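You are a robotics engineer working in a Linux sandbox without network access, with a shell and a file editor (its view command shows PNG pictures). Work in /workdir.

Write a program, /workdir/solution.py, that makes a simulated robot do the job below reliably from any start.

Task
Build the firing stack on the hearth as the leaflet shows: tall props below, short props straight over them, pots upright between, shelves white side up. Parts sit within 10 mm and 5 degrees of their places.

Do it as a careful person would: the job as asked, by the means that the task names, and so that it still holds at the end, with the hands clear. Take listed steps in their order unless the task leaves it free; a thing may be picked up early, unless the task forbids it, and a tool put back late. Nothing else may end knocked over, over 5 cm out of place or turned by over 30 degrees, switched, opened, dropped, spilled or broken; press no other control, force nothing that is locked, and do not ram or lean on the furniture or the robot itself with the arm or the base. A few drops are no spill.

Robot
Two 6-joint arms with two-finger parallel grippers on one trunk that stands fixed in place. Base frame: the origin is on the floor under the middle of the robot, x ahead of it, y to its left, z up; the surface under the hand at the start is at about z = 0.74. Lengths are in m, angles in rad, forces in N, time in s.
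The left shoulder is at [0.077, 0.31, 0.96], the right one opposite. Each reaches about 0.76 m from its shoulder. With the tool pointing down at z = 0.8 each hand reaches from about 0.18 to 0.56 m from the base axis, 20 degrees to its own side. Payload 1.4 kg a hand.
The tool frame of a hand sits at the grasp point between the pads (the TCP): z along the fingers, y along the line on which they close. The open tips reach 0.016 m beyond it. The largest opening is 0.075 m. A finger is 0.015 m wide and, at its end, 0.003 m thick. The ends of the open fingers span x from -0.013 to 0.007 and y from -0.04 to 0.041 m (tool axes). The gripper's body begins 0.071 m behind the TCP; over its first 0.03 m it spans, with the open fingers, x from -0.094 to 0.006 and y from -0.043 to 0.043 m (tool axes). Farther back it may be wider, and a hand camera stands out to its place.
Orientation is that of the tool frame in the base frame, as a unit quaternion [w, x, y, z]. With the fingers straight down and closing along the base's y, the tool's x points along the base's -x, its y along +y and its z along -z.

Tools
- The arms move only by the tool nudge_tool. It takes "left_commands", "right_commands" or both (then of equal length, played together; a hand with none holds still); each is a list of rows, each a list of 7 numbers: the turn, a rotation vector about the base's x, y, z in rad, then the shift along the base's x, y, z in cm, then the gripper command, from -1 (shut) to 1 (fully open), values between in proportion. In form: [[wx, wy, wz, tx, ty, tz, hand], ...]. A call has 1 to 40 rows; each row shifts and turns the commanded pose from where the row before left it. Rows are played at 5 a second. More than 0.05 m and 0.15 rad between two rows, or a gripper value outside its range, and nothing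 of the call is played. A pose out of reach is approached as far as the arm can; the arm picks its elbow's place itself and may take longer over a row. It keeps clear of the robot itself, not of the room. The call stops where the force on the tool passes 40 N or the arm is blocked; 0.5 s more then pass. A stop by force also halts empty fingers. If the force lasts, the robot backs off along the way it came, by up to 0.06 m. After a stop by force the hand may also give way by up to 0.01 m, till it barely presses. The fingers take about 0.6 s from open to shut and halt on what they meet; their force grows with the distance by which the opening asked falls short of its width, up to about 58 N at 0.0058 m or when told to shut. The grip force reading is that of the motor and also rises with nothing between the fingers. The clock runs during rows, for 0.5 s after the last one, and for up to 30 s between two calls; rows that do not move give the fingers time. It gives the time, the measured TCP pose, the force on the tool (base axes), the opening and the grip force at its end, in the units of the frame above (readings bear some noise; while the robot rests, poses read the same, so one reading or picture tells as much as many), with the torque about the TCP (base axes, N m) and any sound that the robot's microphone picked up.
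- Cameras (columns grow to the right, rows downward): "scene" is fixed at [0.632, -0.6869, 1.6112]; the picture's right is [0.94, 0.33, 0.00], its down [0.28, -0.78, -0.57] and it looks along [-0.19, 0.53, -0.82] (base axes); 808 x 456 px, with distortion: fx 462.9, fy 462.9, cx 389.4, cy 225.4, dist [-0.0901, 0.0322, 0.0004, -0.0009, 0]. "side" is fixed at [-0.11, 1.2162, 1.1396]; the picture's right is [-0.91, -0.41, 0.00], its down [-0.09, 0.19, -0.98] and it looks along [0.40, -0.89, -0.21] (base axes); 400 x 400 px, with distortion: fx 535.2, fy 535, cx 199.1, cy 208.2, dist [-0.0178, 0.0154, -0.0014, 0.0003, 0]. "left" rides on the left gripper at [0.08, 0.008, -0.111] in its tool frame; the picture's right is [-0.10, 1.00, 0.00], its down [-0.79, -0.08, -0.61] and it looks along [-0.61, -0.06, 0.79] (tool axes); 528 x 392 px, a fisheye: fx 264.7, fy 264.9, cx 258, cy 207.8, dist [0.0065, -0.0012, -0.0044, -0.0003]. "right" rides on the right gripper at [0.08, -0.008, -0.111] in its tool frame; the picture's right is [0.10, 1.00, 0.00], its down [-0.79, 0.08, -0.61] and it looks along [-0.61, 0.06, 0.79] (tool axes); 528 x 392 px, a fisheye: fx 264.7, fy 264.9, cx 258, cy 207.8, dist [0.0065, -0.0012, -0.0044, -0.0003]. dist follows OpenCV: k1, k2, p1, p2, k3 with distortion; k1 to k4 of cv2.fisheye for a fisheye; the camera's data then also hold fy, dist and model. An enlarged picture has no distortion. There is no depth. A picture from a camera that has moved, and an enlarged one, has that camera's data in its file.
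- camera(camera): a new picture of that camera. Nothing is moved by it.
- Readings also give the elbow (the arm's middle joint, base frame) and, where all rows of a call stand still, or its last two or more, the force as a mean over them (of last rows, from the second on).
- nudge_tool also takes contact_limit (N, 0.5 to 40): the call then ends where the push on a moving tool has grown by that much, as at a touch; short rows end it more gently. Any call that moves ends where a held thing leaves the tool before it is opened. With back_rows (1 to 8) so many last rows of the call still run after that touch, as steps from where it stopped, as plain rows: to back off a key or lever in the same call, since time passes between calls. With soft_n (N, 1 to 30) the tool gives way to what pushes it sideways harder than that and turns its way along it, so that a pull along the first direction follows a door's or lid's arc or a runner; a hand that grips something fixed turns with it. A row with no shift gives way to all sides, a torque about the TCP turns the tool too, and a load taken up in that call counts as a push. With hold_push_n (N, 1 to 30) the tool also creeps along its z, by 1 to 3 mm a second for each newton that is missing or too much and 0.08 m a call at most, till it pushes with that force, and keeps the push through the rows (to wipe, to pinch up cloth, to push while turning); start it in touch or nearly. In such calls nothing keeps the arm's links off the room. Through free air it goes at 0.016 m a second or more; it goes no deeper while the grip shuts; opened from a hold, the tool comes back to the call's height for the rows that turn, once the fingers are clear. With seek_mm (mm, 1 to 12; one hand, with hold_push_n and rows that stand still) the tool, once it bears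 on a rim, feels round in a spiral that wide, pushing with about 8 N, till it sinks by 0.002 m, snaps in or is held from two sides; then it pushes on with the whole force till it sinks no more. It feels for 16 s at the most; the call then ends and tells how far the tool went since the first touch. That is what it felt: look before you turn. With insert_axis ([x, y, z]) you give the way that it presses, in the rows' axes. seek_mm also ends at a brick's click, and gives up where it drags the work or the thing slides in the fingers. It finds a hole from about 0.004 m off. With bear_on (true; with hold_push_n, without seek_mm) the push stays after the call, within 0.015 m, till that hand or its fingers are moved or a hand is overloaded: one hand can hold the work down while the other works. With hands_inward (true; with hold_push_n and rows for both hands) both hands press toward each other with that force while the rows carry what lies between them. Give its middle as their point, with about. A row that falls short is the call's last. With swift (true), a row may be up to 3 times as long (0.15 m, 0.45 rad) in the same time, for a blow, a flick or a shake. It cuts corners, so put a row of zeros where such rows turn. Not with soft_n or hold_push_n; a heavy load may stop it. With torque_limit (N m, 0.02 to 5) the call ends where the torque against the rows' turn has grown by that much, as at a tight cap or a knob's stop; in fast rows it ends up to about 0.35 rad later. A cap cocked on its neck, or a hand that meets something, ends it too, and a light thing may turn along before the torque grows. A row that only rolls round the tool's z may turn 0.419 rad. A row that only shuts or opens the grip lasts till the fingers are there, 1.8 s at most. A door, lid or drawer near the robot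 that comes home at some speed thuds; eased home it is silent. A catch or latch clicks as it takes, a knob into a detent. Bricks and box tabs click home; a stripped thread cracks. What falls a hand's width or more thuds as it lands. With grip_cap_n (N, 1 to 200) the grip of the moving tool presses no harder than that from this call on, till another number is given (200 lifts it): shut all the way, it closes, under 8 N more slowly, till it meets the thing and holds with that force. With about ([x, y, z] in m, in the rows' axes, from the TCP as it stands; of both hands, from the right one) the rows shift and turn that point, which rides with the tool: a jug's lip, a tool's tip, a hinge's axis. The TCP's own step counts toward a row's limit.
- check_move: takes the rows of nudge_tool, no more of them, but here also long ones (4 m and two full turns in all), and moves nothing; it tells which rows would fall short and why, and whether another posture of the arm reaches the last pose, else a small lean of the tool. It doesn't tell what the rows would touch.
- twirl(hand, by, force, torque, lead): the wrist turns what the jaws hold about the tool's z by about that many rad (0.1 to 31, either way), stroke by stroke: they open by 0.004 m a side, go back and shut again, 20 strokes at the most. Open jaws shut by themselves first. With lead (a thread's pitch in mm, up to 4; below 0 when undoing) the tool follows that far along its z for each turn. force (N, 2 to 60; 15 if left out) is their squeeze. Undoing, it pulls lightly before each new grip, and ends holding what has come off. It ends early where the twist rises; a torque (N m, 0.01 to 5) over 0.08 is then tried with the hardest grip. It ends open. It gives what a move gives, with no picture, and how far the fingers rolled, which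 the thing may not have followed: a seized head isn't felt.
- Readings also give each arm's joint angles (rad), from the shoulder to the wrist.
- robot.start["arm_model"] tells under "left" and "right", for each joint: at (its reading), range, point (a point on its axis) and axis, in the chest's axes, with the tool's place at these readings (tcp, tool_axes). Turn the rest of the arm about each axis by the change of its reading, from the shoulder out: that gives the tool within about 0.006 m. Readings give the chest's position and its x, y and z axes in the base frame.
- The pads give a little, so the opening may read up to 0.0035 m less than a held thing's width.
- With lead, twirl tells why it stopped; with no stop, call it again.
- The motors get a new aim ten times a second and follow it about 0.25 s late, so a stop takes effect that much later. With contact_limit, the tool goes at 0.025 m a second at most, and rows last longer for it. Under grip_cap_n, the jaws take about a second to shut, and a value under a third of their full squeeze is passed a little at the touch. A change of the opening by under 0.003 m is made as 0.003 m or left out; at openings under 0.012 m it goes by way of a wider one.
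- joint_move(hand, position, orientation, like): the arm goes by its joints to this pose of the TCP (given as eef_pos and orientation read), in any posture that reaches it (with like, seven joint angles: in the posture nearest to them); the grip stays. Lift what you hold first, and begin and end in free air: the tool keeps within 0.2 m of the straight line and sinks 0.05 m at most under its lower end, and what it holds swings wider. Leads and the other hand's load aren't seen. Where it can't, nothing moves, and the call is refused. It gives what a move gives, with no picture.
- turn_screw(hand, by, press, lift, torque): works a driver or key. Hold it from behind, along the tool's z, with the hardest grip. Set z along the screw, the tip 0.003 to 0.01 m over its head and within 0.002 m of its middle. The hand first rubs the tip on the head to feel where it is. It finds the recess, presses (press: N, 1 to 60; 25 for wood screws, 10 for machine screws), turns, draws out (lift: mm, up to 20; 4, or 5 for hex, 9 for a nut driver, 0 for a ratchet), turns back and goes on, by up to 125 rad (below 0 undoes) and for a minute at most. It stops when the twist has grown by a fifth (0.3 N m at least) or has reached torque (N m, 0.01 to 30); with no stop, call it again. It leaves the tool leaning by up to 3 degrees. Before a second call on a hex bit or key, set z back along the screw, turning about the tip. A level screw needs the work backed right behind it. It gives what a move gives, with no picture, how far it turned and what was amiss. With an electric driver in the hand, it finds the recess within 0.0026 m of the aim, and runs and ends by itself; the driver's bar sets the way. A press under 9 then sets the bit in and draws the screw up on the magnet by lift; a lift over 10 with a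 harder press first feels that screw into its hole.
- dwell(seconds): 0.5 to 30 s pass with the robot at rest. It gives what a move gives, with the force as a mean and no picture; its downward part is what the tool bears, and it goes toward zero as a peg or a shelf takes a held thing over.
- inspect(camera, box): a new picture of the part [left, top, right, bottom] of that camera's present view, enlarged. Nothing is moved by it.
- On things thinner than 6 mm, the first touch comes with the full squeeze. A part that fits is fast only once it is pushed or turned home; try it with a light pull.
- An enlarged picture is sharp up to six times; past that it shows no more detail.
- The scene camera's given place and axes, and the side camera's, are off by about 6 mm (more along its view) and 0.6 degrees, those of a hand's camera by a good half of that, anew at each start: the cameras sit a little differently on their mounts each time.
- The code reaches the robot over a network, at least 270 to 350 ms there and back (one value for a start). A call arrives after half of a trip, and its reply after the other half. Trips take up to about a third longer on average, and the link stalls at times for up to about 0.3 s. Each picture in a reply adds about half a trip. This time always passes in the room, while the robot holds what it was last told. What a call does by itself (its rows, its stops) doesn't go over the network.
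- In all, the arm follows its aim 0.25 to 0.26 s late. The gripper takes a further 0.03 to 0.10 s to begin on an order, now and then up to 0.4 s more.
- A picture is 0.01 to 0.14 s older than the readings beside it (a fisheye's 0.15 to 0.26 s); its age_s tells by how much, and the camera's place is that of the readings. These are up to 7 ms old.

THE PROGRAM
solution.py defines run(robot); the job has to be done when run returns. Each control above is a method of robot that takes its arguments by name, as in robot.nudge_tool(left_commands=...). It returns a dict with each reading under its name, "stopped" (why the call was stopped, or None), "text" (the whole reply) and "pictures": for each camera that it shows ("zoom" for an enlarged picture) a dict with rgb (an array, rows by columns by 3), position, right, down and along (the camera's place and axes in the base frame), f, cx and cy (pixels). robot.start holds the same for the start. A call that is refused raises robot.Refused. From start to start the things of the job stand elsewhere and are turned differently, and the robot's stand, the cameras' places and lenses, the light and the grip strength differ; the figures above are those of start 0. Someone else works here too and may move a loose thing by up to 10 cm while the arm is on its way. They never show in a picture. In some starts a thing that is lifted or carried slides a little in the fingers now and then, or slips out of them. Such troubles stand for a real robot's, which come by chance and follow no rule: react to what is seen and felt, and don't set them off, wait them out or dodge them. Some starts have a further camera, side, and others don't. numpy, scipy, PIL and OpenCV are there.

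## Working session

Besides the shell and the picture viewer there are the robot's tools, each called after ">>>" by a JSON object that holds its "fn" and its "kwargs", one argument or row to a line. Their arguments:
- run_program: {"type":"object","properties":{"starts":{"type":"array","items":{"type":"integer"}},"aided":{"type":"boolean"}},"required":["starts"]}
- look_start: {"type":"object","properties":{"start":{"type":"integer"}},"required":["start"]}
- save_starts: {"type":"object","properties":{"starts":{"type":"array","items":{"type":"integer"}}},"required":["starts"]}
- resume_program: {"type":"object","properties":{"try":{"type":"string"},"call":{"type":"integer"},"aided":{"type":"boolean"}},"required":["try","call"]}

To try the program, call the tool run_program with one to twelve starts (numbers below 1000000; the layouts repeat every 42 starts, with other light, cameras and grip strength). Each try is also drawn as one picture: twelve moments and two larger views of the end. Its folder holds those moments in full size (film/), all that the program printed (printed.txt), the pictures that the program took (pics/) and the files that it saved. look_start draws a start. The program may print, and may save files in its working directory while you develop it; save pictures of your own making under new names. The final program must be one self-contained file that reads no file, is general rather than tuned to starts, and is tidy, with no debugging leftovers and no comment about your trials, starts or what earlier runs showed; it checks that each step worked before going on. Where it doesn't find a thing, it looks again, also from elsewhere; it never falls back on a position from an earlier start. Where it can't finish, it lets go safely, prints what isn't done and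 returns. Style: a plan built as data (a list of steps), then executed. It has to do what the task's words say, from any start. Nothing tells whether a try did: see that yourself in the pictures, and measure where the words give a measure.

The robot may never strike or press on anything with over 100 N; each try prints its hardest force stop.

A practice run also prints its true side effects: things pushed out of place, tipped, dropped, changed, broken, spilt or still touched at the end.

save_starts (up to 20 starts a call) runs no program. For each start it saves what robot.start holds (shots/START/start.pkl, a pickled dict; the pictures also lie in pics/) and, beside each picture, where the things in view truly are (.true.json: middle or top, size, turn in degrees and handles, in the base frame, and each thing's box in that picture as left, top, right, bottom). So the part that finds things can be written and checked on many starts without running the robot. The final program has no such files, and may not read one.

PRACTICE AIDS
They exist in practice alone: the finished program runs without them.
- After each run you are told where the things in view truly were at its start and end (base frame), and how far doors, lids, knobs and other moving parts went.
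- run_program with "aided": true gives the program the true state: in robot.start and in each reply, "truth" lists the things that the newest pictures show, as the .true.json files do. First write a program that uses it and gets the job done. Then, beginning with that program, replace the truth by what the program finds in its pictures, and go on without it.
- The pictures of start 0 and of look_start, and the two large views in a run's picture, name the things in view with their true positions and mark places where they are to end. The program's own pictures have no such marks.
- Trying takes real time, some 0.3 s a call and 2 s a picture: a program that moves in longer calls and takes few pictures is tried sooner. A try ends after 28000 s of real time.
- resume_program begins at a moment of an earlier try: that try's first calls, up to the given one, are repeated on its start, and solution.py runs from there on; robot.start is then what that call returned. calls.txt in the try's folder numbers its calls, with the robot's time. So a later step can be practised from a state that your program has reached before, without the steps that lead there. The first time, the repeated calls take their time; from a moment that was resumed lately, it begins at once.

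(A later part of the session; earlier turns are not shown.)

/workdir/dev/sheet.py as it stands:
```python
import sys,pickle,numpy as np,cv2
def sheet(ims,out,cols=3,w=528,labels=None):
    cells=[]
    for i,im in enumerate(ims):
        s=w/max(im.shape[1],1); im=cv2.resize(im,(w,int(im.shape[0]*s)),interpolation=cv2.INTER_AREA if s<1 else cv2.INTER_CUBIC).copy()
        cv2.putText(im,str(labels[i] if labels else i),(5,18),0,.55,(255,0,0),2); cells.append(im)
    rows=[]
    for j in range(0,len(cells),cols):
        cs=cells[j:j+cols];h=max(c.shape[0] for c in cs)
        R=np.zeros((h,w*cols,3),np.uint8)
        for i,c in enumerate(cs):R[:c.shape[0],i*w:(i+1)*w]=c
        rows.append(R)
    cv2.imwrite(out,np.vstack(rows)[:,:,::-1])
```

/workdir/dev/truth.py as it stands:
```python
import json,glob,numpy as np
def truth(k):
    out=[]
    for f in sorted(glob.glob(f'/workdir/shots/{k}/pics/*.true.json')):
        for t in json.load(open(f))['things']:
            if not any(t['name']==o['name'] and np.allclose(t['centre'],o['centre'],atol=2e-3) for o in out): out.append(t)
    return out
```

```bash
cd /workdir; cat src/e_motion.py src/f_map.py
```

```text
# ------------------------------------------------------------------------------------------ moving

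class Trouble(Exception):
    """Something did not work this time; the step may be tried again."""


# What the readings leave out: joint offsets, give under load (rad per m of lever), the arm's stand, its camera's seat.
ERROR_MEAN = np.r_[np.zeros(6), (0, 0.03, 0, 0.06, 0.14, 0), np.zeros(12)]
ERROR_SPREAD = np.r_[np.array([0.7, 0.7, 0.7, 3.5, 2.5, 3.5]) * DEG, (0, 0.01, 0.02, 0.03, 0.06, 0),
                     (0.02, 0.02, 0.015), np.array([0.5, 0.8, 2.0]) * DEG, (0.003, 0.004, 0.006), [0.4 * DEG] * 3]
ERROR_DRIFT = np.r_[(0.002, 0.001, 0.001, 0.002, 0.002, 0.003), np.zeros(18)]
CAMERA_NOISE = spread(*[0.3 * MM] * 3, *[0.05 * DEG] * 3)


class Arm:
    """One arm: where its fingers truly are, as learnt from its camera, and the calls that move them."""

    def __init__(self, robot, hand):
        self.robot, self.hand = robot, hand
        self.read(robot.start)
        self.opening, self.held, self.in_hand, self.mounts = FULL_OPENING, None, None, []
        read_pose = forward(hand, self.joints)[0]
        self.bracket = self.mount = inverse(read_pose) @ View(robot.start["pictures"][hand]).given
        self.errors, self.doubt = ERROR_MEAN, spread(*ERROR_SPREAD)
        self.learn(read_pose, spread(*[8 * MM] * 3, 1, 1, 1), inverse(self.bracket))

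    def read(self, reply):
        self.joints, self.width = joints_from(reply, self.hand), reply[self.hand + "_width"]
        self.stopped = reply.get("stopped")
        return reply

    def camera_at(self, joints, errors):
        offsets, give, stand, seat = np.split(errors, 4, -1)
        flange = forward(self.hand, joints + offsets + give * levers(joints))[0]
        return nudged(np.eye(4), stand) @ flange @ self.bracket @ nudged(np.eye(4), seat)

    def tool_at(self, joints):
        return self.camera_at(joints, self.errors) @ inverse(self.mount)

    @property
    def tool(self):
        return self.tool_at(self.joints)

    def joints_for(self, pose):
        """The joint readings at which the tool is truly at this pose."""
        offsets, give, stand, seat = np.split(self.errors, 4)
        back = self.mount @ inverse(self.bracket @ nudged(np.eye(4), seat))
        bent = solve(self.hand, inverse(nudged(np.eye(4), stand)) @ pose @ back)
        return bent - offsets - give * levers(bent - offsets - give * levers(bent - offsets))

    def linear(self, errors, ahead=np.eye(4)):
        """The camera's pose under these errors, and how it changes with each of them."""
        poses = self.camera_at(self.joints, errors + 1e-6 * np.eye(25, 24, -1)) @ ahead
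        return poses[0], difference(poses[1:], poses[0]).T / 1e-6

    def learn(self, pose, cov, ahead=np.eye(4)):
        """Kalman update of the errors from a measured pose of the camera, or of a frame ahead of it."""
        errors = self.errors
        for _ in range(3):
            expected, slope = self.linear(errors, ahead)
            gain = self.doubt @ slope.T @ np.linalg.inv(slope @ self.doubt @ slope.T + cov + CAMERA_NOISE)
            errors = self.errors + gain @ (difference(pose, expected) + slope @ (errors - self.errors))
        self.errors, self.doubt = errors, self.doubt - gain @ slope @ self.doubt

    def view(self):
        """A new picture, with the camera where the arm's model expects it."""
        view = View(self.robot.camera(camera=self.hand)["pictures"][self.hand])
        self.doubt = self.doubt + spread(*ERROR_DRIFT)
        view.pose, slope = self.linear(self.errors)
        view.cov = 4 * (slope @ self.doubt @ slope.T + CAMERA_NOISE)
        view.riders = [Thing("hand", self.tool, shape=hand_shape(self.width))]
        if self.held:
            self.held.pose = self.tool @ self.in_hand
            view.riders.append(self.held)
        return view

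    def measure_fingers(self, view):
        """Find the open fingers in a picture, which tells how the camera sits on this hand."""
        hand = view.riders[0]
        fingers = Thing("hand", view.pose @ inverse(self.mount), spread(*[5 * MM] * 3, *[0.3 * DEG] * 3),
                        hand_shape(self.width, whole=False))
        cov, view.cov, view.riders = view.cov, FIXED, [fingers]
        if borne_out(fit([view], [], [fingers], [10, 8, 5, 3, 2])[0], [fingers], 0.3, 40):
            self.mounts.append(difference(inverse(fingers.pose) @ view.pose, self.bracket))
            self.mount = nudged(self.bracket, np.median(self.mounts, 0))
        hand.pose, view.cov, view.riders = view.pose @ inverse(self.mount), cov, [hand]

    def play(self, steps, **options):
        """Play steps of the tool, then rest a moment.  True unless the robot stopped the move."""
        grip = -1.0 if self.held else 2 * self.opening / FULL_OPENING - 1
        rows = [[*step[3:], *step[:3] * 100, grip] for step in np.vstack([steps, np.zeros(6)])]
        for first in range(0, len(rows), 40):
            commands = {self.hand + "_commands": np.array(rows[first:first + 40]).tolist()}
            self.read(self.robot.nudge_tool(**commands, **options))
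            if self.stopped:
                return False
        return True

    def follow(self, *legs, stride=0.045, **options):
        """Follow legs, each a run of joint readings, easing in and out of each."""
        stride, spin = (min(stride, 0.03), 0.11) if self.held else (stride, 0.14)
        marks = [self.joints[None]]
        for leg in legs:
            leg = np.vstack([marks[-1][-1], leg])
            poses = forward(self.hand, leg)[0]
            steps = difference(poses[1:], poses[:-1])
            effort = np.r_[0, np.cumsum(np.maximum(norm(steps[:, :3]) / stride, norm(steps[:, 3:]) / spin))]
            time = np.linspace(0, 1, int(1.6 * effort[-1]) + 2)[1:]
            marks.append(np.column_stack([np.interp(effort[-1] * time ** 2 * (3 - 2 * time), effort, q) for q in leg.T]))
        poses = forward(self.hand, np.vstack(marks))[0]
        return self.play(difference(poses[1:], poses[:-1]), **options)

    def glide(self, goal, stride=0.02, **options):
        """Move the tool straight to a pose."""
        way = np.linspace(0, 1, 9)[1:, None] * difference(goal, self.tool)
        joints = self.joints_for(nudged(self.tool, way))
        if room(joints[-1]) < -0.02:
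            raise Trouble("the arm does not reach there")
        return self.follow(joints, stride=stride, **options)

    def settle(self, goal, across, upright_within=2.5 * MM):
        """Work off what the joints' friction leaves, till the tool is that near to the goal."""
        for _ in range(6):
            miss = difference(goal, self.tool)
            if norm(miss[:2]) < across and abs(miss[2]) < upright_within and norm(miss[3:]) < 1.2 * DEG:
                break
            self.glide(nudged(self.tool, 0.8 * miss))

    def open(self, opening):
        self.opening, self.held = min(opening, FULL_OPENING), None
        self.play(np.zeros((1, 6)))

    def shut(self, part, force):
        self.held = part
        self.play(np.zeros((3, 6)), grip_cap_n=force)


# ----------------------------------------------------------------------------------------- the map

BENCH_FRONT, BENCH_BACK, BENCH_SIDE = -0.20, 0.32, 0.64     # where parts may stand, from the hearth's middle
BATTEN = 14 * MM                                            # a loose shelf lies on a batten this high
STOCK = {"shelf": 2, "tall prop": 3, "short prop": 3, "beaker": 3, "bowl": 3, "vase": 1, "cone pack": 1}


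def is_round(kind):
    return kind not in ("cone pack", "hearth", "leaflet")


def standing(kind, shift, yaw=0.15):
    """The covariance of a thing that stands flat at a known height."""
    return spread(shift, shift, 0, 0, 0, 0 if is_round(kind) else yaw)


def lattice(xs, ys, step):
    x, y = np.meshgrid(np.arange(xs[0], xs[1] + 1e-9, step), np.arange(ys[0], ys[1] + 1e-9, step))
    return np.c_[x.ravel(), y.ravel(), 0 * x.ravel()]


def stances(kind):
    """The poses, over the origin, in which a kind may stand on the bench."""
    yaws = {"cone pack": range(0, 360, 15), "hearth": range(-60, 60, 10), "leaflet": range(-21, 22, 3)}.get(kind, [0])
    return upright([0, 0, TABLE + BATTEN * (kind == "shelf")], np.array(yaws) * DEG)


def scan(view, kind, stance, spots, step):
    """How well the picture shows that kind, in that stance, at each of the spots."""
    scores = np.zeros(len(spots))
    tiles = np.unique(np.floor(spots[:, :2] / 0.1), axis=0, return_inverse=True)[1].ravel()
    for tile in range(tiles.max(initial=-1) + 1):
        inside = np.flatnonzero(tiles == tile)
        middle = spots[inside].mean(0)
        probe = Thing(kind, shifted(stance, middle))
        outline = Outline(view, [probe], [probe], spacing=np.clip(250 * probe.shape.bound, 7, 14))
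        if len(outline.points) >= 10:
            pixels = view.project(outline.points + (spots[inside] - middle)[:, None])
            width = 0.55 * step * view.focal[0] / norm(probe.middle - view.pose[:3, 3])
            scores[inside] = outline.match(view, pixels, width)
    return scores


def sightings(view, kind, poses, spots, step, count):
    """The best few separate guesses at where a thing of that kind is, over the given poses and spots."""
    scores = np.array([scan(view, kind, pose, spots, step) for pose in poses])
    guesses = []
    while len(guesses) < count and scores.max(initial=0) > 0.2:
        stance, spot = np.unravel_index(scores.argmax(), scores.shape)
        guesses.append(Thing(kind, shifted(poses[stance], spots[spot]), standing(kind, 1.5 * step)))
        scores[:, norm(spots - spots[spot]) < SHAPES[kind].radius] = 0
    return guesses


def tally(support, things):
    """Expected and found edge points of some things, over all the views of a fit."""
    return np.sum([(0, 0)] + [counts for (_, thing), counts in support.items() if thing in things], 0)


def borne_out(support, things, share=0.55, least=14):
    expected, found = tally(support, things)
    return found >= max(least, share * expected)


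class Bench:
    """The map of the hearth, the leaflet and the parts, kept up to date from pictures."""

    def __init__(self):
        self.things, self.hearth = [], None

    def of_kind(self, kind):
        return [thing for thing in self.things if thing.kind == kind]

    def in_sight(self, view):
        return [thing for thing in self.things if thing.kind != "leaflet"
                and norm(thing.middle - view.pose[:3, 3]) < 0.55 and view.shows(view.project([thing.middle]), -60)[0]]

    def register(self, view, arm):
        """Fit the view, and the things that it shows, to each other, and let the arm learn from it."""
        wanted, prior = self.in_sight(view), view.pose
        riders = [rider for rider in view.riders if rider.cov is not FIXED]
        before = {thing: thing.pose for thing in wanted + view.riders}
        doubt = np.sqrt(np.diag(view.cov)[3:].max())
        for span in (0, 3 * DEG) if doubt < 1.5 * DEG else (min(2 * doubt, 10 * DEG),):
            if span:
                align(view, self.things, wanted, arm.tool[:3, 3], span, span / 8)
            support, covs = fit([view], self.things, wanted + riders, [9, 6, 3, 2, 2] if span else [6, 3, 2])
            if borne_out(support, wanted, 0.45, 40):
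                arm.learn(view.pose, covs[view])
                break
            view.pose = prior
            for thing, pose in before.items():
                thing.pose = pose
        else:
            support = {}
        for thing in wanted:
            if borne_out(support, [thing]) and thing is not self.hearth:
                thing.cov = covs[thing] + standing(thing.kind, 0.3 * MM, 0.3 * DEG)
            else:
                thing.pose = before[thing]
        view.cov = FIXED
        return support

    def find_hearth(self, view, arm):
        """Search a view of a still uncorrected camera for the hearth, trying it at several tilts."""
        prior, pivot, tries = view.pose, arm.tool[:3, 3], []
        spots = lattice((0.3, 0.7), (-0.22, 0.22), 0.01)
        for spin in itertools.product((0, -4 * DEG, 4 * DEG), (0, -4 * DEG, 4 * DEG), [0]):
            view.pose = frame(pivot, turn(spin)) @ frame(-pivot) @ prior
            for guess in sightings(view, "hearth", [upright([0, 0, TABLE])], spots, 0.01, 1):
                fit([view], [guess], [guess], [10, 7, 4])
                near = guess.position * [1, 1, 0] + lattice((-0.002, 0.002), (-0.002, 0.002), 0.002)
                for hearth in sightings(view, "hearth", stances("hearth"), near, 0.004, 1):
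                    hearth.cov = standing("hearth", 0.02, 1 * DEG)
                    support, _ = fit([view], [hearth], [hearth], [6, 4, 2, 2])
                    if borne_out(support, [hearth], 0.6, 120):
                        tries.append((tally(support, [hearth])[1], hearth, view.pose))
        if tries:
            _, self.hearth, view.pose = max(tries, key=lambda entry: entry[0])
            self.hearth.cov = FIXED
            self.things.append(self.hearth)

    def free_spots(self, view, kind, step, near=None, within=0.14):
        """Spots on the bench that the view shows and where no known thing stands."""
        spots = lattice((BENCH_FRONT, BENCH_BACK), (-BENCH_SIDE, BENCH_SIDE), step) + self.hearth.position * [1, 1, 0]
        if near is not None:
            spots = spots[norm(spots[:, :2] - near[:2]) < within]
        eye, middles = view.pose[:3, 3], spots + (TABLE + SHAPES[kind].height / 2) * UP
        keep = view.shows(view.project(middles), 12) & (norm(middles - eye) < 0.5)
        for thing in self.things:
            if thing.kind != "leaflet":
                keep &= norm(middles[:, :2] - thing.middle[:2]) > 0.8 * (thing.shape.radius + SHAPES[kind].radius)
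        spots, middles = spots[keep], middles[keep]
        return spots[cast(self.things + view.riders, eye, unit(middles - eye))[0] > norm(middles - eye)]

    def discover(self, views, kinds, near=None):
        """Add to the map the things of these kinds that the first view shows and that all the views bear out."""
        guesses = []
        for kind in kinds:
            step = {"shelf": 8 * MM, "cone pack": 5 * MM}.get(kind, 4 * MM)
            spots = self.free_spots(views[0], kind, step, near)
            for guess in sightings(views[0], kind, stances(kind), spots, step, STOCK[kind] + 2):
                fit(views[:1], self.things + [guess], [guess], [4, 2])
                guess.cov = standing(kind, 3 * MM)
                support, covs = fit(views, self.things + [guess], [guess], [3, 2, 2])
                guess.cov = covs[guess] + standing(kind, 1 * MM, 1 * DEG)
                expected, found = tally(support, [guess])
                if borne_out(support, [guess], 0.6, 25):
                    guesses.append((found - 2 * (expected - found), guess))
        added = []
        for _, guess in sorted(guesses, key=lambda entry: -entry[0]):
            if all(norm(guess.middle[:2] - thing.middle[:2]) > 0.8 * (guess.shape.radius + thing.shape.radius)
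                   for thing in added) and borne_out(fit(views, self.things + [guess], [guess], [2])[0], [guess], 0.6, 25):
                added.append(guess)
                self.things.append(guess)
        return added

    def find_leaflet(self, view):
        spots = lattice((0.14, 0.32), (-0.2, 0.2), 0.012) + self.hearth.position * [1, 1, 0]
        for guess in sightings(view, "leaflet", stances("leaflet"), spots, 0.012, 1):
            if borne_out(fit([view], self.things + [guess], [guess], [9, 5, 3])[0], [guess], 0.4, 30):
                guess.cov = FIXED
                self.things.append(guess)

    def adjust(self, views):
        """Fit all the views and things together, and drop the things that they do not bear out."""
        parts = [thing for thing in self.things if thing.kind in STOCK]
        for part in parts:
            part.cov = standing(part.kind, 3 * MM)
        for view in views:
            view.cov = spread(*[3 * MM] * 3, *[0.5 * DEG] * 3)
        support, covs = fit(views, self.things, parts + [self.hearth], [3, 2, 2])
        for view in views:
            view.cov = FIXED
        for part in parts:
            part.cov = covs[part] + standing(part.kind, 0.7 * MM, 1 * DEG)
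        parts.sort(key=lambda part: -tally(support, [part]) @ (-2, 3))
        for i, part in enumerate(parts):
            if not borne_out(support, [part], 0.5, 25) or sum(p.kind == part.kind for p in parts[:i]) >= STOCK[part.kind]:
                self.things.remove(part)

    def lacking(self):
        return [kind for kind, count in STOCK.items() if len(self.of_kind(kind)) < count]
```

```bash
cd /workdir; cat src/g_plan.py
```

```text
# ---------------------------------------------------------------------------------------- planning

KILN = (0.36, -0.53, 0.15, 1.12)        # from the hearth's middle: x, y; then its radius and top
ROBOT_PLATE = Block(box((-100, 165), (-440, 440), (0, 855)), "hand")


LEAFLET_SPACE = Block([(x, y, z) for y in (-235, 235) for x, z in ((-4, 0), (154, 255), (250, 0))], "paper")


def finger_spheres():
    """Points on the faces of the shut fingers: place in the tool frame, radius, and the way that each opens."""
    points = []
    for z in (16.6, 12, 7, 2, -3, -9, -15, -22, -30, -39, -48, -58):
        least, thick = (np.interp(-z, -FINGER[:, 0], FINGER[:, column]) for column in (1, 2))
        for part in np.linspace(0, 1, 2 + int((FINGER_EDGE - least) / (8 if z > -25 else 16))):
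            x = FINGER_EDGE + part * (least - FINGER_EDGE)
            for y in [thick * (1 - 0.3 * part) + 0.5] + [0] * (part in (0, 1)):
                points += [(x * MM, side * y * MM, z * MM, 0, side) for side in (-1, 1)]
    return np.array(points)


def body_spheres():
    """The same for the rest of the hand: its body, the fingers' slides, the motors, the camera and its stalk."""
    spheres = [(x, y, -73, 21, 0) for x in (-79, -56, -32, -9) for y in (-28, 0, 28)]
    spheres += [(x, 9 * side, -73, 21, side) for x in (-79, -56, -32, -9) for side in (-1, 1)]
    spheres += [(-44, 0, -105, 36, 0), (-44, 0, -135, 36, 0), (-44, 0, -166, 55, 0)]
    spheres += [(88, y, -121, 22, 0) for y in (-8, 8)] + [(x, 0, -126, 13, 0) for x in (0, 16, 32, 48, 64)]
    return np.array(spheres) * [MM, MM, MM, MM, 1]


FINGER_SPHERES, BODY_SPHERES = finger_spheres(), body_spheres()


def resting(hand):
    """The joints at which an arm waits, turned away to its own side."""
    return np.array([0.9 * side_of(hand), 0.0, 1.7, 1.2, 0.0, 0.0])


def load_spheres(arm):
    """Points on both ends of the part in the hand, in the tool frame."""
    if not arm.held:
        return np.zeros((0, 5))
    shape = arm.held.shape
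    points = [polar(r, a, z) for z in (0, shape.height) for r in np.arange(shape.radius, 0, -0.03)
              for a in np.linspace(0, 2 * np.pi, 8 + int(r / 0.004), endpoint=False)]
    return np.c_[carry(arm.in_hand, points), np.zeros((len(points), 2))]


class Obstacles:
    """All that one arm has to keep clear of, as columns (x, y, radius, top) and convex blocks."""

    def __init__(self, bench, arm, but=(), stack_top=None):
        self.arm = arm
        self.columns = [(*shoulder_of(hand)[:2], 0.055, 1.0) for hand in HANDS] + [(-0.03, 0, 0.04, 2.0)]
        other = HANDS[arm.hand == "left"]
        self.columns += [(*place[:2], 0.08, place[2] + 0.08) for place in forward(other, resting(other))[1][1:]]
        self.blocks = [(np.eye(4), ROBOT_PLATE)]
        if bench.hearth:
            self.columns.append((*(bench.hearth.position[:2] + KILN[:2]), *KILN[2:]))
        if stack_top:
            self.columns.append((*bench.hearth.position[:2], SHAPES["shelf"].radius, stack_top))
        for thing in bench.things:
            if thing.kind == "leaflet":
                self.blocks.append((inverse(thing.pose), LEAFLET_SPACE))
            elif thing not in but:
                axis = carry(thing.pose, np.outer((0, 0.5, 1), UP) * thing.shape.height)
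                top = axis[:, 2].max() + thing.shape.radius * np.sin(tilt_of(thing.pose))
                spots = axis if norm(axis[2, :2] - axis[0, :2]) > 4 * MM else axis[1:2]
                self.columns += [(*spot[:2], thing.shape.radius, top) for spot in spots]

    def gap(self, joints, opening, floor=TABLE, finger_floor=0.0):
        """The least distance from the arm to anything, for each set of joints.

        Finger points below finger_floor count as being at that height: they are meant to go that low.
        """
        spheres = np.vstack([FINGER_SPHERES, BODY_SPHERES, load_spheres(self.arm)])
        slide = np.multiply.outer(opening / 2, np.outer(spheres[:, 4], (0, 1, 0)))
        points = carry(self.arm.tool_at(joints), spheres[:, :3] + slide)
        fingers = points[:, :len(FINGER_SPHERES), 2]
        np.maximum(fingers, finger_floor, out=fingers)
        _, elbow, wrist, _ = np.moveaxis(forward(self.arm.hand, joints)[1], 1, 0)
        points = np.hstack([points] + [(wrist + part * (elbow - wrist))[:, None] for part in (0, 0.25, 0.5)])
        radii = np.r_[spheres[:, 3], 0.055, 0.045, 0.045]
        gaps = points[..., 2] - floor
        low, high = points.min((0, 1), initial=9), points.max((0, 1), initial=-9)
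        for x, y, radius, top in self.columns:
            if norm(np.clip((x, y), low[:2], high[:2]) - (x, y)) < radius + 0.08 and top > low[2] - 0.08:
                aside, above = np.hypot(points[..., 0] - x, points[..., 1] - y) - radius, points[..., 2] - top
                gaps = np.minimum(gaps, np.hypot(np.maximum(aside, 0), np.maximum(above, 0))
                                  + np.minimum(np.maximum(aside, above), 0))
        for into, block in self.blocks:
            gaps = np.minimum(gaps, (carry(into, points) @ block.normals.T + block.offsets).max(-1))
        return (gaps - radii).min(-1, initial=1)

    def strain(self, poses, openings, foot, lift):
        """How awkward each tool pose is for taking or leaving a part whose foot is that high; inf if unfit."""
        flat, openings = poses.reshape(-1, 4, 4), np.broadcast_to(openings, poses.shape[:-2]).ravel()
        joints = self.arm.joints_for(flat)
        slack = np.minimum(room(joints), 0.03 + room(self.arm.joints_for(shifted(flat, lift * UP))))
        usable, cost = slack > 0.03, np.full(len(flat), np.inf)
        gap = self.gap(joints[usable], openings[usable], finger_floor=foot + 0.02)
        cost[usable] = (np.where(gap > 2 * MM, (6 * MM / np.maximum(gap, MM)) ** 2, np.inf)
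                        + (0.07 / slack[usable]) ** 2 + joints[usable] ** 2 @ (0.05, 0, 0, 0, 0.3, 0.1))
        return cost.reshape(poses.shape[:-2])

    def route(self, goal, opening):
        """Legs that go straight up, across, and straight down till just clear above the goal pose."""
        arm, heights = self.arm, np.outer(np.arange(0, 0.3, 0.01), UP)
        ups, downs = (arm.joints_for(shifted(pose, heights)) for pose in (arm.tool, goal))
        ups[0] = arm.joints
        ups = ups[:1 + np.argmin(np.r_[room(ups[1:]) > -0.01, False])]
        downs = downs[:np.argmin(np.r_[room(downs) > 0, False])]
        way = np.linspace(0, 1, 28)[:, None]
        bends = [np.array([0, -up, fold, up - fold - lean, 0, 0])
                 for up in (0, 0.12, 0.25, 0.45) for fold in (0, -0.25, 0.3) for lean in (0, 0.3)]
        for margin, floor in ((25 * MM, TABLE + 0.07), (20 * MM, TABLE), (12 * MM, TABLE), (5 * MM, TABLE)):
            starts, ends = (np.flatnonzero(self.gap(leg, opening, floor) > margin) for leg in (ups, downs))
            options = sorted(itertools.product(starts[:12:3], ends[:12:3], bends),
                             key=lambda option: 0.04 * (option[0] + option[1]) + 1.5 * norm(option[2]))
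            for i, j, bend in options:
                across = ups[i] + way * (downs[j] - ups[i]) + np.sin(np.pi * way) * bend
                across = np.clip(across, JOINT_LOW, JOINT_HIGH)
                if self.gap(across, opening, floor).min() > 0.8 * margin:
                    return [leg for leg in (ups[:i + 1], across, downs[ends[0]:j + 1][::-1]) if len(leg) > 1]
        raise Trouble("no free way for the arm")


@dataclass
class Grasp:
    pose: np.ndarray        # of the tool, in the part's frame
    width: float
    cost: float


# For each kind (mm): the heights of the finger tips over its foot, and the ways across it (yaw, offset, width).
ACROSS = {
    "tall prop": ((32, 46), [(0, 0, 24.9)]),
    "short prop": ((14, 24), [(0, 0, 24.9)]),
    "beaker": ((35, 43), [(0, 0, 45)]),
    "bowl": ((9, 16), [(0, 0, 48)]),
    "vase": ((6,), [(0, 0, 46)]),
    "cone pack": ((2.5,), [(0, 0, 20), (180, 0, 20), (90, 0, 44), (270, 0, 44)]),
    "shelf": ((1.5,), [(0, 53.5, 56), (0, -53.5, 56)]),
}
FINGER_ROOM = 13 * MM                   # by this much the fingers open wider than the part


def grasps_for(kind):
    """Ways to hold an upright part.  A shelf is held across its ring, with one finger in the hole."""
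    tips, ways = ACROSS[kind]
    pad = np.array([1, 0, 11] if tips[0] < 5 else [-3, 0, 4]) * MM
    corners = np.array([(FINGER_EDGE, 0, FINGER[0, 0]), (FINGER[0, 1], 0, FINGER[0, 0])]) * MM
    for tip, (yaw, offset, width), pitch in itertools.product(tips, ways, (0, 10, 20, 30, 36, 42, 47, 52, 57)):
        axes = tool_axes(yaw * DEG, pitch * DEG)
        position = np.array([0, offset * MM, 0]) - axes @ pad
        position[2] = tip * MM - (corners @ axes[2]).min()
        yield Grasp(frame(position, axes), width * MM, ((pitch - 15) / 35) ** 2 + 0.4 * tips.index(tip))


GRASPS = {kind: list(grasps_for(kind)) for kind in STOCK}
FULL_CIRCLE = np.arange(0, 360, 10) * DEG
SKEWS = np.arange(-30, 31, 10) * DEG    # closing fingers square up a cone pack that they meet this much askew


class Handlings:
    """The cost of each arm, grasp and turning of the part, for taking or leaving it at one pose."""

    def __init__(self, surroundings, kind, pose, taking, any_way_round=False):
        grasps = GRASPS[kind]
        widths = np.array([[grasp.width] for grasp in grasps])
        self.turns, extra = FULL_CIRCLE, 0
        if not is_round(kind) and not any_way_round:
            self.turns = SKEWS if taking else np.zeros(1)
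            extra = (self.turns / np.where(widths < 0.03, 15 * DEG, 3 * DEG)) ** 2
            widths = widths + 2 * SHAPES[kind].radius * np.abs(np.sin(self.turns))
        self.openings = np.broadcast_to(np.minimum(widths + FINGER_ROOM, FULL_OPENING), (len(grasps), len(self.turns)))
        tools = pose @ upright((0, 0, 0), self.turns) @ np.array([grasp.pose for grasp in grasps])[:, None]
        lift = 0.04 if taking else np.clip(0.93 - pose[2, 3], 0.04, 0.1)
        self.costs = np.array([each.strain(tools, self.openings, pose[2, 3], lift) for each in surroundings])
        self.costs += extra + np.array([[grasp.cost / 2] for grasp in grasps])
        self.pose, self.least = pose, self.costs.min(-1)


@dataclass
class Transfer:
    """One part taken and set down by one arm."""
    arm: Arm
    part: Thing
    grasp: Grasp
    turn: float             # of the grasp about the part's axis, when taking it
    opening: float
    end: np.ndarray         # the part's pose when set down, turned to suit the grasp

    @staticmethod
    def best(arms, part, take, leave):
        a, g = np.unravel_index((take.least + leave.least).argmin(), take.least.shape)
        first, last = take.costs[a, g].argmin(), leave.costs[a, g].argmin()
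        return Transfer(arms[a], part, GRASPS[part.kind][g], take.turns[first], take.openings[g, first],
                        leave.pose @ upright((0, 0, 0), leave.turns[last]))


def stopover(bench, arms, part, take, leave, now, later):
    """The best transfer to a free spot on the bench from which the part can later go to its place, and its cost."""
    spots = lattice((BENCH_FRONT + 0.05, 0.1), (-0.45, 0.45), 0.03) + bench.hearth.position
    others = [thing for thing in bench.things if thing is not part and thing.kind != "leaflet"]
    free = np.min([norm(spots[:, :2] - thing.middle[:2]) - thing.shape.radius for thing in others], 0)
    free -= part.shape.radius
    merit = np.minimum(free, 0.07) - 0.1 * norm(spots[:, :2] - (0.38, 0)) - 0.05 * norm(spots - part.position)
    merit[free < 0.02] = -np.inf
    best = (np.inf, None)
    for tried in range(14):
        if np.isinf(merit.max()) or best[0] < take.least.min() + leave.least.min() + 1 + 0.3 * tried:
            break
        spot = spots[merit.argmax()]
        merit[norm(spots - spot) < 0.06] = -np.inf
        down, up = (Handlings(around, part.kind, frame(spot), around is later, True) for around in (now, later))
        first, second = ((end.least[..., None] + there.costs).min((0, 1)) for end, there in ((take, down), (leave, up)))
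        total = first + (second.min() if is_round(part.kind) else second)
        if total.min() < best[0]:
            down.costs[..., np.arange(len(total)) != total.argmin()] = np.inf
            down.least = down.costs.min(-1)
            best = (total.min(), Transfer.best(arms, part, take, down))
    return best
```

```bash
cd /workdir; cat src/h_job.py src/i_skills.py; cat dev/dbg.py dev/lib.py
```

```text
# ------------------------------------------------------------------------------------------ the job

@dataclass(frozen=True)
class Place:
    """A place in the stack: the kind that goes there, its bearing on the circle, and the height of its foot."""
    kind: str
    bearing: float | None   # degrees from the ring at the back; None for the middle
    level: float            # above the hearth's top

    def pose(self, hearth):
        spot = polar(0 if self.bearing is None else CIRCLE, (self.bearing or 0) * DEG, HEARTH_HEIGHT + self.level)
        return hearth.pose @ frame(spot)


def firing_stack():
    """The leaflet's places in its order; within a layer, those at the back come first."""
    places, level = [], 0.0
    for prop, ware in (("tall prop", "beaker"), ("short prop", "bowl")):
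        places += [Place(prop, bearing, level) for bearing in (0, 120, 240)]
        places += [Place(ware, bearing, level) for bearing in (60, 300, 180)]
        level += SHAPES[prop].height
        places.append(Place("shelf", None, level))
        level += SHAPES["shelf"].height
    return places + [Place("cone pack", 90, level), Place("vase", 270, level)]


STACK = firing_stack()
DETOUR = 3.0                            # the cost of setting a part down on the way
SQUEEZE = {"shelf": 45, "tall prop": 25, "short prop": 25, "cone pack": 15, "beaker": 12, "bowl": 12, "vase": 12}


class Job:
    def __init__(self, robot):
        self.arms = [Arm(robot, hand) for hand in HANDS]
        self.bench = Bench()
        self.placed = {}

    # ---- getting about

    def obstacles(self, arm, **options):
        return Obstacles(self.bench, arm, **options)

    def surroundings(self, **options):
        return [self.obstacles(arm, **options) for arm in self.arms]

    def travel(self, arm, goal):
        """Bring the tool to a pose, or as near above it as is clear; the other arm makes way first."""
        for other in self.arms:
            if other is not arm:
                self.park(other)
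        if not arm.follow(*self.obstacles(arm).route(goal, arm.width if arm.held else max(arm.width, arm.opening))):
            raise Trouble(f"the {arm.hand} arm was stopped: {arm.stopped}")

    def park(self, arm):
        rest = resting(arm.hand)
        if np.abs(arm.joints - rest).max() > 0.1:
            if not arm.follow(*self.obstacles(arm).route(arm.tool_at(rest), max(arm.width, arm.opening))):
                raise Trouble(f"the {arm.hand} arm was stopped: {arm.stopped}")

    # ---- looking

    def look(self, arm):
        view = arm.view()
        return view, self.bench.register(view, arm)

    def go_and_look(self, arm, point, heading=0.0, pitch=12 * DEG, distance=0.33):
        """Take a picture of a point from about that side, slant and distance."""
        bearing = np.arctan2(*(point - shoulder_of(arm.hand))[1::-1])
        choices = np.array(list(itertools.product(np.arange(-1.2, 1.21, 0.2), np.arange(0, 0.8, 0.12), (0.25, 0.29, 0.33, 0.38))))
        axes = tool_axes(bearing + choices[:, 0], choices[:, 1])
        poses = frame(point - axes @ arm.mount[:3, 3] - choices[:, 2:] * (axes @ unit(np.array([-0.25, 0, 1]))), axes)
        joints = arm.joints_for(poses)
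        cost = np.square((choices - (heading, pitch, distance)) / (0.5, 0.3, 0.07)).sum(1)
        cost[(room(joints) < 0.06) | (self.obstacles(arm).gap(joints, FULL_OPENING, TABLE + 0.09) < 0.035)] = np.inf
        if np.isinf(cost.min()):
            raise Trouble("no place to look from")
        arm.opening = FULL_OPENING
        self.travel(arm, poses[cost.argmin()])
        return arm.view()

    def survey(self):
        """Find the hearth, the leaflet and all the parts, and let both arms learn where they are."""
        bench, views = self.bench, []
        for x, arm in itertools.product((0.46, 0.55, 0.38), self.arms):
            if not bench.hearth:
                view = self.go_and_look(arm, np.array([x, 0.03 * side_of(arm.hand), TABLE]), 0.4 * side_of(arm.hand), distance=0.38)
                bench.find_hearth(view, arm)
                if bench.hearth:
                    bench.register(view, arm)
        if not bench.hearth:
            raise Trouble("the hearth was not found")
        for arm in self.arms:
            side = side_of(arm.hand)
            for x, y, heading in ((-0.02, 0.02, 0), (0.1, 0.1, 0.6), (-0.1, 0.2, -0.3), (0.12, 0.33, 0), (-0.05, 0.44, 0)):
                view = self.go_and_look(arm, bench.hearth.position + (x, side * y, 0), side * heading)
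                arm.measure_fingers(view)
                if bench.register(view, arm):
                    views.insert(0, view)
                    if not bench.of_kind("leaflet"):
                        bench.find_leaflet(view)
                    bench.discover(views, bench.lacking())
        bench.adjust(views)
        for view in views:
            bench.discover([view] + [other for other in views if other is not view], bench.lacking())

    # ---- choosing

    def loose(self, kind):
        return [part for part in self.bench.of_kind(kind) if part not in self.placed.values()]

    def choose(self, place):
        """The transfer to make next for this place: straight there, or first to a better spot on the bench."""
        parts = self.loose(place.kind)
        if not parts:
            raise Trouble(f"no {place.kind} was found")
        places = [place] + [other for other in STACK if other.kind == place.kind and other.level == place.level
                            and other != place and other not in self.placed]
        takes = [Handlings(self.surroundings(but=[part]), place.kind, part.pose, True) for part in parts]
        leaves = [Handlings(self.surroundings(), place.kind, p.pose(self.bench.hearth), False) for p in places]
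        direct = np.array([[(take.least + leave.least).min() for leave in leaves] for take in takes])
        costs = np.minimum(direct, [[take.least.min() + leave.least.min() + DETOUR for leave in leaves] for take in takes])
        costs[:, 1:] = np.minimum(costs[:, 1:], 20)
        first = min(itertools.permutations(range(len(parts))), key=lambda order: costs[order[:len(places)], range(min(len(parts), len(places)))].sum())[0]
        part, take = parts[first], takes[first]
        if costs[first, 0] < direct[first, 0]:
            around = self.surroundings(but=[part])
            cost, transfer = stopover(self.bench, self.arms, part, take, leaves[0], around, list(around))
            if cost + 1 < direct[first, 0]:
                return transfer, False
        if np.isinf(direct[first, 0]):
            raise Trouble(f"no way to grasp the {place.kind}")
        return Transfer.best(self.arms, part, take, leaves[0]), True

    def hemmed_in(self):
        """A transfer that brings forward a part which the growing stack would put out of reach, if there is one."""
        open_places = [place for place in STACK if place not in self.placed]
        for kind in list(dict.fromkeys(place.kind for place in open_places))[1:]:
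            turn_ = max(i for i, place in enumerate(STACK) if place.kind == kind)
            top = TABLE + HEARTH_HEIGHT + max(p.level + SHAPES[p.kind].height for p in STACK[:turn_])
            gone = [part for other in STOCK if all(p.kind != other for p in STACK[turn_:]) for part in self.loose(other)]
            for part in self.loose(kind):
                later = self.surroundings(but=gone + [part], stack_top=top)
                then = Handlings(later, kind, part.pose, True).least.min()
                if then > DETOUR and kind != "shelf":
                    now = self.surroundings(but=[part])
                    take = Handlings(now, kind, part.pose, True)
                    if take.least.min() + 1.5 < then:
                        leave = Handlings(later[:0] + self.surroundings(), kind, STACK[turn_].pose(self.bench.hearth), False)
                        transfer = stopover(self.bench, self.arms, part, take, leave, now, later)[1]
                        if transfer:
                            return transfer
        return None

    # ---- taking and setting down

    def confirm(self, arm, part):
        """Look at a loose part; if it is no longer where the map has it, find it again."""
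        view, support = self.look(arm)
        if not borne_out(support, [part], 0.45):
            self.bench.things.remove(part)
            self.bench.discover([view], [part.kind], near=part.position)
            raise Trouble(f"the {part.kind} is not where it was")

    def take(self, transfer):
        arm, part, grasp = transfer.arm, transfer.part, transfer.grasp
        hold = upright((0, 0, 0), transfer.turn) @ grasp.pose
        arm.opening = transfer.opening
        self.travel(arm, part.pose @ hold)
        self.confirm(arm, part)
        above = shifted(part.pose @ hold, max(arm.tool[2, 3] - (part.pose @ hold)[2, 3] - 0.01, 0) * UP)
        arm.settle(above, 1.5 * MM, 0.02)
        arm.glide(shifted(part.pose @ hold, 3 * MM * UP), contact_limit=12)
        self.confirm(arm, part)
        arm.settle(part.pose @ hold, 1.5 * MM, 1 * MM)
        in_hand = inverse(arm.tool) @ part.pose @ upright((0, 0, 0), transfer.turn)
        in_hand[1, 3] = inverse(grasp.pose)[1, 3]
        arm.shut(part, SQUEEZE[part.kind])
        if abs(arm.width - grasp.width + 1.5 * MM) > 4 * MM:
            arm.open(transfer.opening)
            raise Trouble(f"the fingers closed to {arm.width / MM:.0f} mm on the {part.kind}")
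        arm.in_hand = in_hand
        self.bench.things.remove(part)

    def check_load(self, arm):
        """Look at the part in the hand and at what lies below it."""
        part, tool = arm.held, arm.tool
        lever = np.cross(tool[:3, :3].T, (tool @ arm.in_hand)[:3, 3] - tool[:3, 3]).T
        slack = np.block([[tool[:3, :3], lever], [np.zeros((3, 3)), tool[:3, :3]]])
        part.cov = slack @ spread(1.5 * MM, 0.5 * MM, 1.5 * MM, 0.7 * DEG, 2 * DEG, 0.7 * DEG) @ slack.T
        view, support = self.look(arm)
        if borne_out(support, [part], 0.4):
            arm.in_hand = arm.mount @ inverse(view.pose) @ part.pose
        return support

    def put(self, transfer):
        arm, part, end = transfer.arm, transfer.part, transfer.end

        def tool_for(height):
            return shifted(end, height * UP) @ inverse(arm.in_hand)

        def foot_height():
            return (arm.tool @ arm.in_hand)[2, 3] - end[2, 3]

        self.travel(arm, tool_for(0))
        self.check_load(arm)
        arm.settle(tool_for(foot_height() - 0.01), 1.5 * MM, 0.02)
        arm.glide(tool_for(10 * MM), contact_limit=12)
        self.check_load(arm)
        arm.settle(tool_for(7 * MM), 1.0 * MM, 2.5 * MM)
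        arm.glide(tool_for(-1 * MM), stride=0.005)
        for _ in range(3):
            if foot_height() < 0.5 * MM:
                break
            arm.glide(shifted(arm.tool, -2.5 * MM * UP), stride=0.005)
        part.pose = upright([*(arm.tool @ arm.in_hand)[:2, 3], end[2, 3]], yaw_of(end))
        part.cov = standing(part.kind, 2 * MM, 3 * DEG)
        arm.open(transfer.grasp.width + 10 * MM)
        self.bench.things.append(part)
        arm.glide(shifted(arm.tool, np.clip(0.93 - end[2, 3], 0.04, 0.06) * UP))
        self.confirm(arm, part)

    # ---- the steps

    def make_room(self):
        for _ in range(4):
            transfer = self.hemmed_in()
            if not transfer:
                return
            self.take(transfer)
            self.put(transfer)

    def fill(self, place):
        for _ in range(3):
            transfer, direct = self.choose(place)
            self.take(transfer)
            self.put(transfer)
            if direct:
                self.placed[place] = transfer.part
                return
        raise Trouble(f"the {place.kind} could not be brought to its place")

    def clear(self):
        for arm in self.arms:
            self.park(arm)


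def build_plan():
    plan = [(Job.survey,)]
    for _, layer in itertools.groupby(STACK, key=lambda place: place.kind):
        plan += [(Job.make_room,)] + [(Job.fill, place) for place in layer]
    return plan + [(Job.clear,)]


def run(robot):
    job = Job(robot)
    for action, *details in build_plan():
        for _ in range(3):
            try:
                action(job, *details)
                break
            except Trouble as trouble:
                print(trouble)
                if any(arm.held for arm in job.arms):
                    return
        else:
            return


# ======================================================================== development logging
import pickle, time, traceback
np.set_printoptions(precision=1, suppress=True, linewidth=200)
_LOG = []; _run = run; _JOB = []; _T = [0.0, None]
_KIND={'tall kiln prop':'tall prop','short kiln prop':'short prop','raw blue beaker':'beaker','raw pink bowl':'bowl','kiln shelf':'shelf','raw green vase':'vase','cone pack':'cone pack'}
_U = np.r_[[1e3] * 3, [1 / DEG] * 3]
class _Spy:
    def __init__(s, r): s.r = r; s.start = r.start; s.Refused = r.Refused; s.n = 0; s.pics = 0
    def __getattr__(s, name):
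        f = getattr(s.r, name)
        def g(**k):
            r = f(**k); s.n += 1; _T[0] = r.get('time', 0)
            if name in ('camera', 'inspect'): _T[1] = r.get('truth'); s.pics += 1
            _LOG.append((name, k, r))
            if name == 'nudge_tool' and _JOB:
                h = 'left' if 'left_commands' in k else 'right'; a = _JOB[0].arms[h == 'right']; R = np.array(k[h + '_commands']); j = joints_from(r, h)
                T = a.tool_at(j)
                print(f"   #{s.n} t{_T[0]:.0f} {h[0]} n{len(R)} cmd", R[:, 3:6].sum(0) * 10, 'did', difference(T, a.tool)[:3] * 1e3, 'at', T[:3, 3] * 1e3, 'F', np.array(r[h + '_contact_force']), f"w{r[h+'_width']*1e3:.1f} g{r[h+'_finger_force']}", r['stopped'] or '', *[l for l in r['text'].split('\n') if 'ound' in l or 'hud' in l])
            return r
        return g
def _wrap(cls, name, after=None, before=None):
    f = getattr(cls, name)
    def g(*a, **k):
        if before: before(*a, **k)
        r = f(*a, **k)
        if after: after(r, *a, **k)
        return r
    setattr(cls, name, g)
def _true(t):
    c = [o for o in (_T[1] or []) if _KIND.get(o['name']) == t.kind]
    if not c: return ''
    H = _JOB[0].bench.hearth.position; G = np.array([round(H[0] / .05 + .2) * .05 - .01, round(H[1] / .05) * .05, TABLE]); m = t.middle - H + G
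    o = min(c, key=lambda o: norm(np.array(o['centre']) - m)); return f"err{(m - o['centre']) * 1e3} tilt {tilt_of(t.pose) / DEG:.1f}/{o['tilt']}" + (f" yaw {yaw_of(t.pose)/DEG:.0f}/{o['yaw']}" if t.kind == 'cone pack' else '')
_S = {}
def _reg0(b, v, a): _S['p'] = v.pose
def _reg(s, b, v, a):
    _S['s'] = s; _S['v'] = v
    _LOG.append(('view', dict(pose=v.pose, things=[(t.kind, t.pose) for t in b.things], held=a.held and (a.held.kind, a.held.pose), hand=a.hand, mount=a.mount, width=a.width), None))
    low = [(t.kind, c) for (_, t), c in s.items() if c[0] > 20 and c[1] < .5 * c[0]]
    print(f"   look{len([1 for e in _LOG if e[0] == 'view']) - 1} {a.hand[0]}", tally(s, b.things), 'corr', difference(v.pose @ inverse(a.mount), _S['p'] @ inverse(a.mount)) * _U, 'LOW' if low else '', *low)
_wrap(Bench, 'register', _reg, _reg0)
_wrap(Job, '__init__', lambda r, j, *a: _JOB.append(j))
_wrap(Bench, 'discover', lambda r, *a, **k: r and print('   found', [(t.kind, (t.position[:2] * 1e3).round().tolist(), _true(t)) for t in r]))
_wrap(Job, 'survey', lambda r, j: print('SURVEY lacking', j.bench.lacking(), 'hearth', j.bench.hearth.position * 1e3, f'{yaw_of(j.bench.hearth.pose) / DEG:.1f}', 'leaflet', [((t.position - j.bench.hearth.position) * 1e3, round(yaw_of(t.pose) / DEG)) for t in j.bench.of_kind('leaflet')], 'mounts', *[np.array(a.mounts)[:, :3] * 1e3 for a in j.arms]))
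_wrap(Job, 'confirm', lambda r, j, a, p: print('   confirm', p.kind, tally(_S['s'], [p]), 'rel', (p.position - j.bench.hearth.position) * 1e3, _true(p)))
_wrap(Job, 'check_load', lambda r, j, a: print('   load', tally(_S['s'], [a.held]), 'slid', difference(a.tool @ a.in_hand, a.tool @ _S['ih']) * _U, _true(a.held)) if a.held else None, lambda j, a: _S.update(ih=a.in_hand))
_wrap(Job, 'take', None, lambda j, t: print(f"TAKE {t.part.kind} {t.arm.hand} pitch {180 - tilt_of(t.grasp.pose) / DEG:.0f} at", t.part.position * 1e3, f'cpu {time.process_time():.0f}'))
_wrap(Job, 'put', lambda r, j, t: print(f"DONE {t.part.kind} off", difference(t.part.pose, t.end) * _U), lambda j, t: print('PUT', t.end[:3, 3] * 1e3))
def run(robot):
    spy = _Spy(robot)
    try: _run(spy)
    except Exception: traceback.print_exc(file=__import__('sys').stdout)
    for e in _LOG:
        if e[2]: e[2].pop('text', None)
    pickle.dump((robot.start, _LOG), open('log.pkl', 'wb'))
    print(' ' * 3000); print('END calls', spy.n, 'pics', spy.pics, 'placed', len(_JOB[0].placed), f'cpu {time.process_time():.0f}')
import sys,os,glob,pickle,json,time
sys.path.insert(0,'/workdir/dev')
from truth import truth
from sheet import sheet
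for _f in sorted(glob.glob('/workdir/src/*.py'),key=lambda f:os.path.basename(f).replace('_',' ')):
    exec(compile(open(_f).read(),_f,'exec'),globals())
np.set_printoptions(precision=4,suppress=True,linewidth=170)
KIND={'tall kiln prop':'tall prop','short kiln prop':'short prop','raw blue beaker':'beaker','raw pink bowl':'bowl','kiln shelf':'shelf','raw green vase':'vase','cone pack':'cone pack'}
def true_things(T,s=0.0004):
    return [Thing(KIND[t['name']],upright([*t['centre'][:2],t['foot_top_z'][0]],t['yaw']*DEG),spread(s,s,1e-5,1e-5,1e-5,0.01)) for t in T]
def add_hand(view,hand,opening=0.075):
    sgn=1 if hand=='left' else -1
    R=np.array([[-0.0975*sgn,0.9952,0],[0,0,0],[-0.609,-0.06*sgn,0.7908]]);R[1]=np.cross(R[2],R[0])
    M=frame([0.08,0.008*sgn,-0.111],Rotation.from_matrix(R.T).as_matrix())
    t=Thing('hand',view.pose@inverse(M),shape=hand_shape(opening));view.riders.append(t);return t
def overlay(view,things,wanted=None,scale=2,reach=2):
    im=cv2.resize(np.clip(view.image,0,255).astype(np.uint8),None,fx=scale,fy=scale,interpolation=cv2.INTER_CUBIC)
    o=Outline(view,things,wanted if wanted is not None else things)
    if len(o.points):
        m=o.search(view,reach)
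        for p,e in zip(o.pixels,m):
            cv2.circle(im,tuple(np.round(((p+.5)*scale-.5)*16).astype(int)),14,(0,255,0) if abs(e)<1.3 else (255,0,0),-1,cv2.LINE_AA,4)
    return im
def start(k): return pickle.load(open(f'/workdir/shots/{k}/start.pkl','rb'))

class Replay:
    def __init__(s,k): s.start=start(k);s.next=None
    def camera(s,camera): return s.next
```

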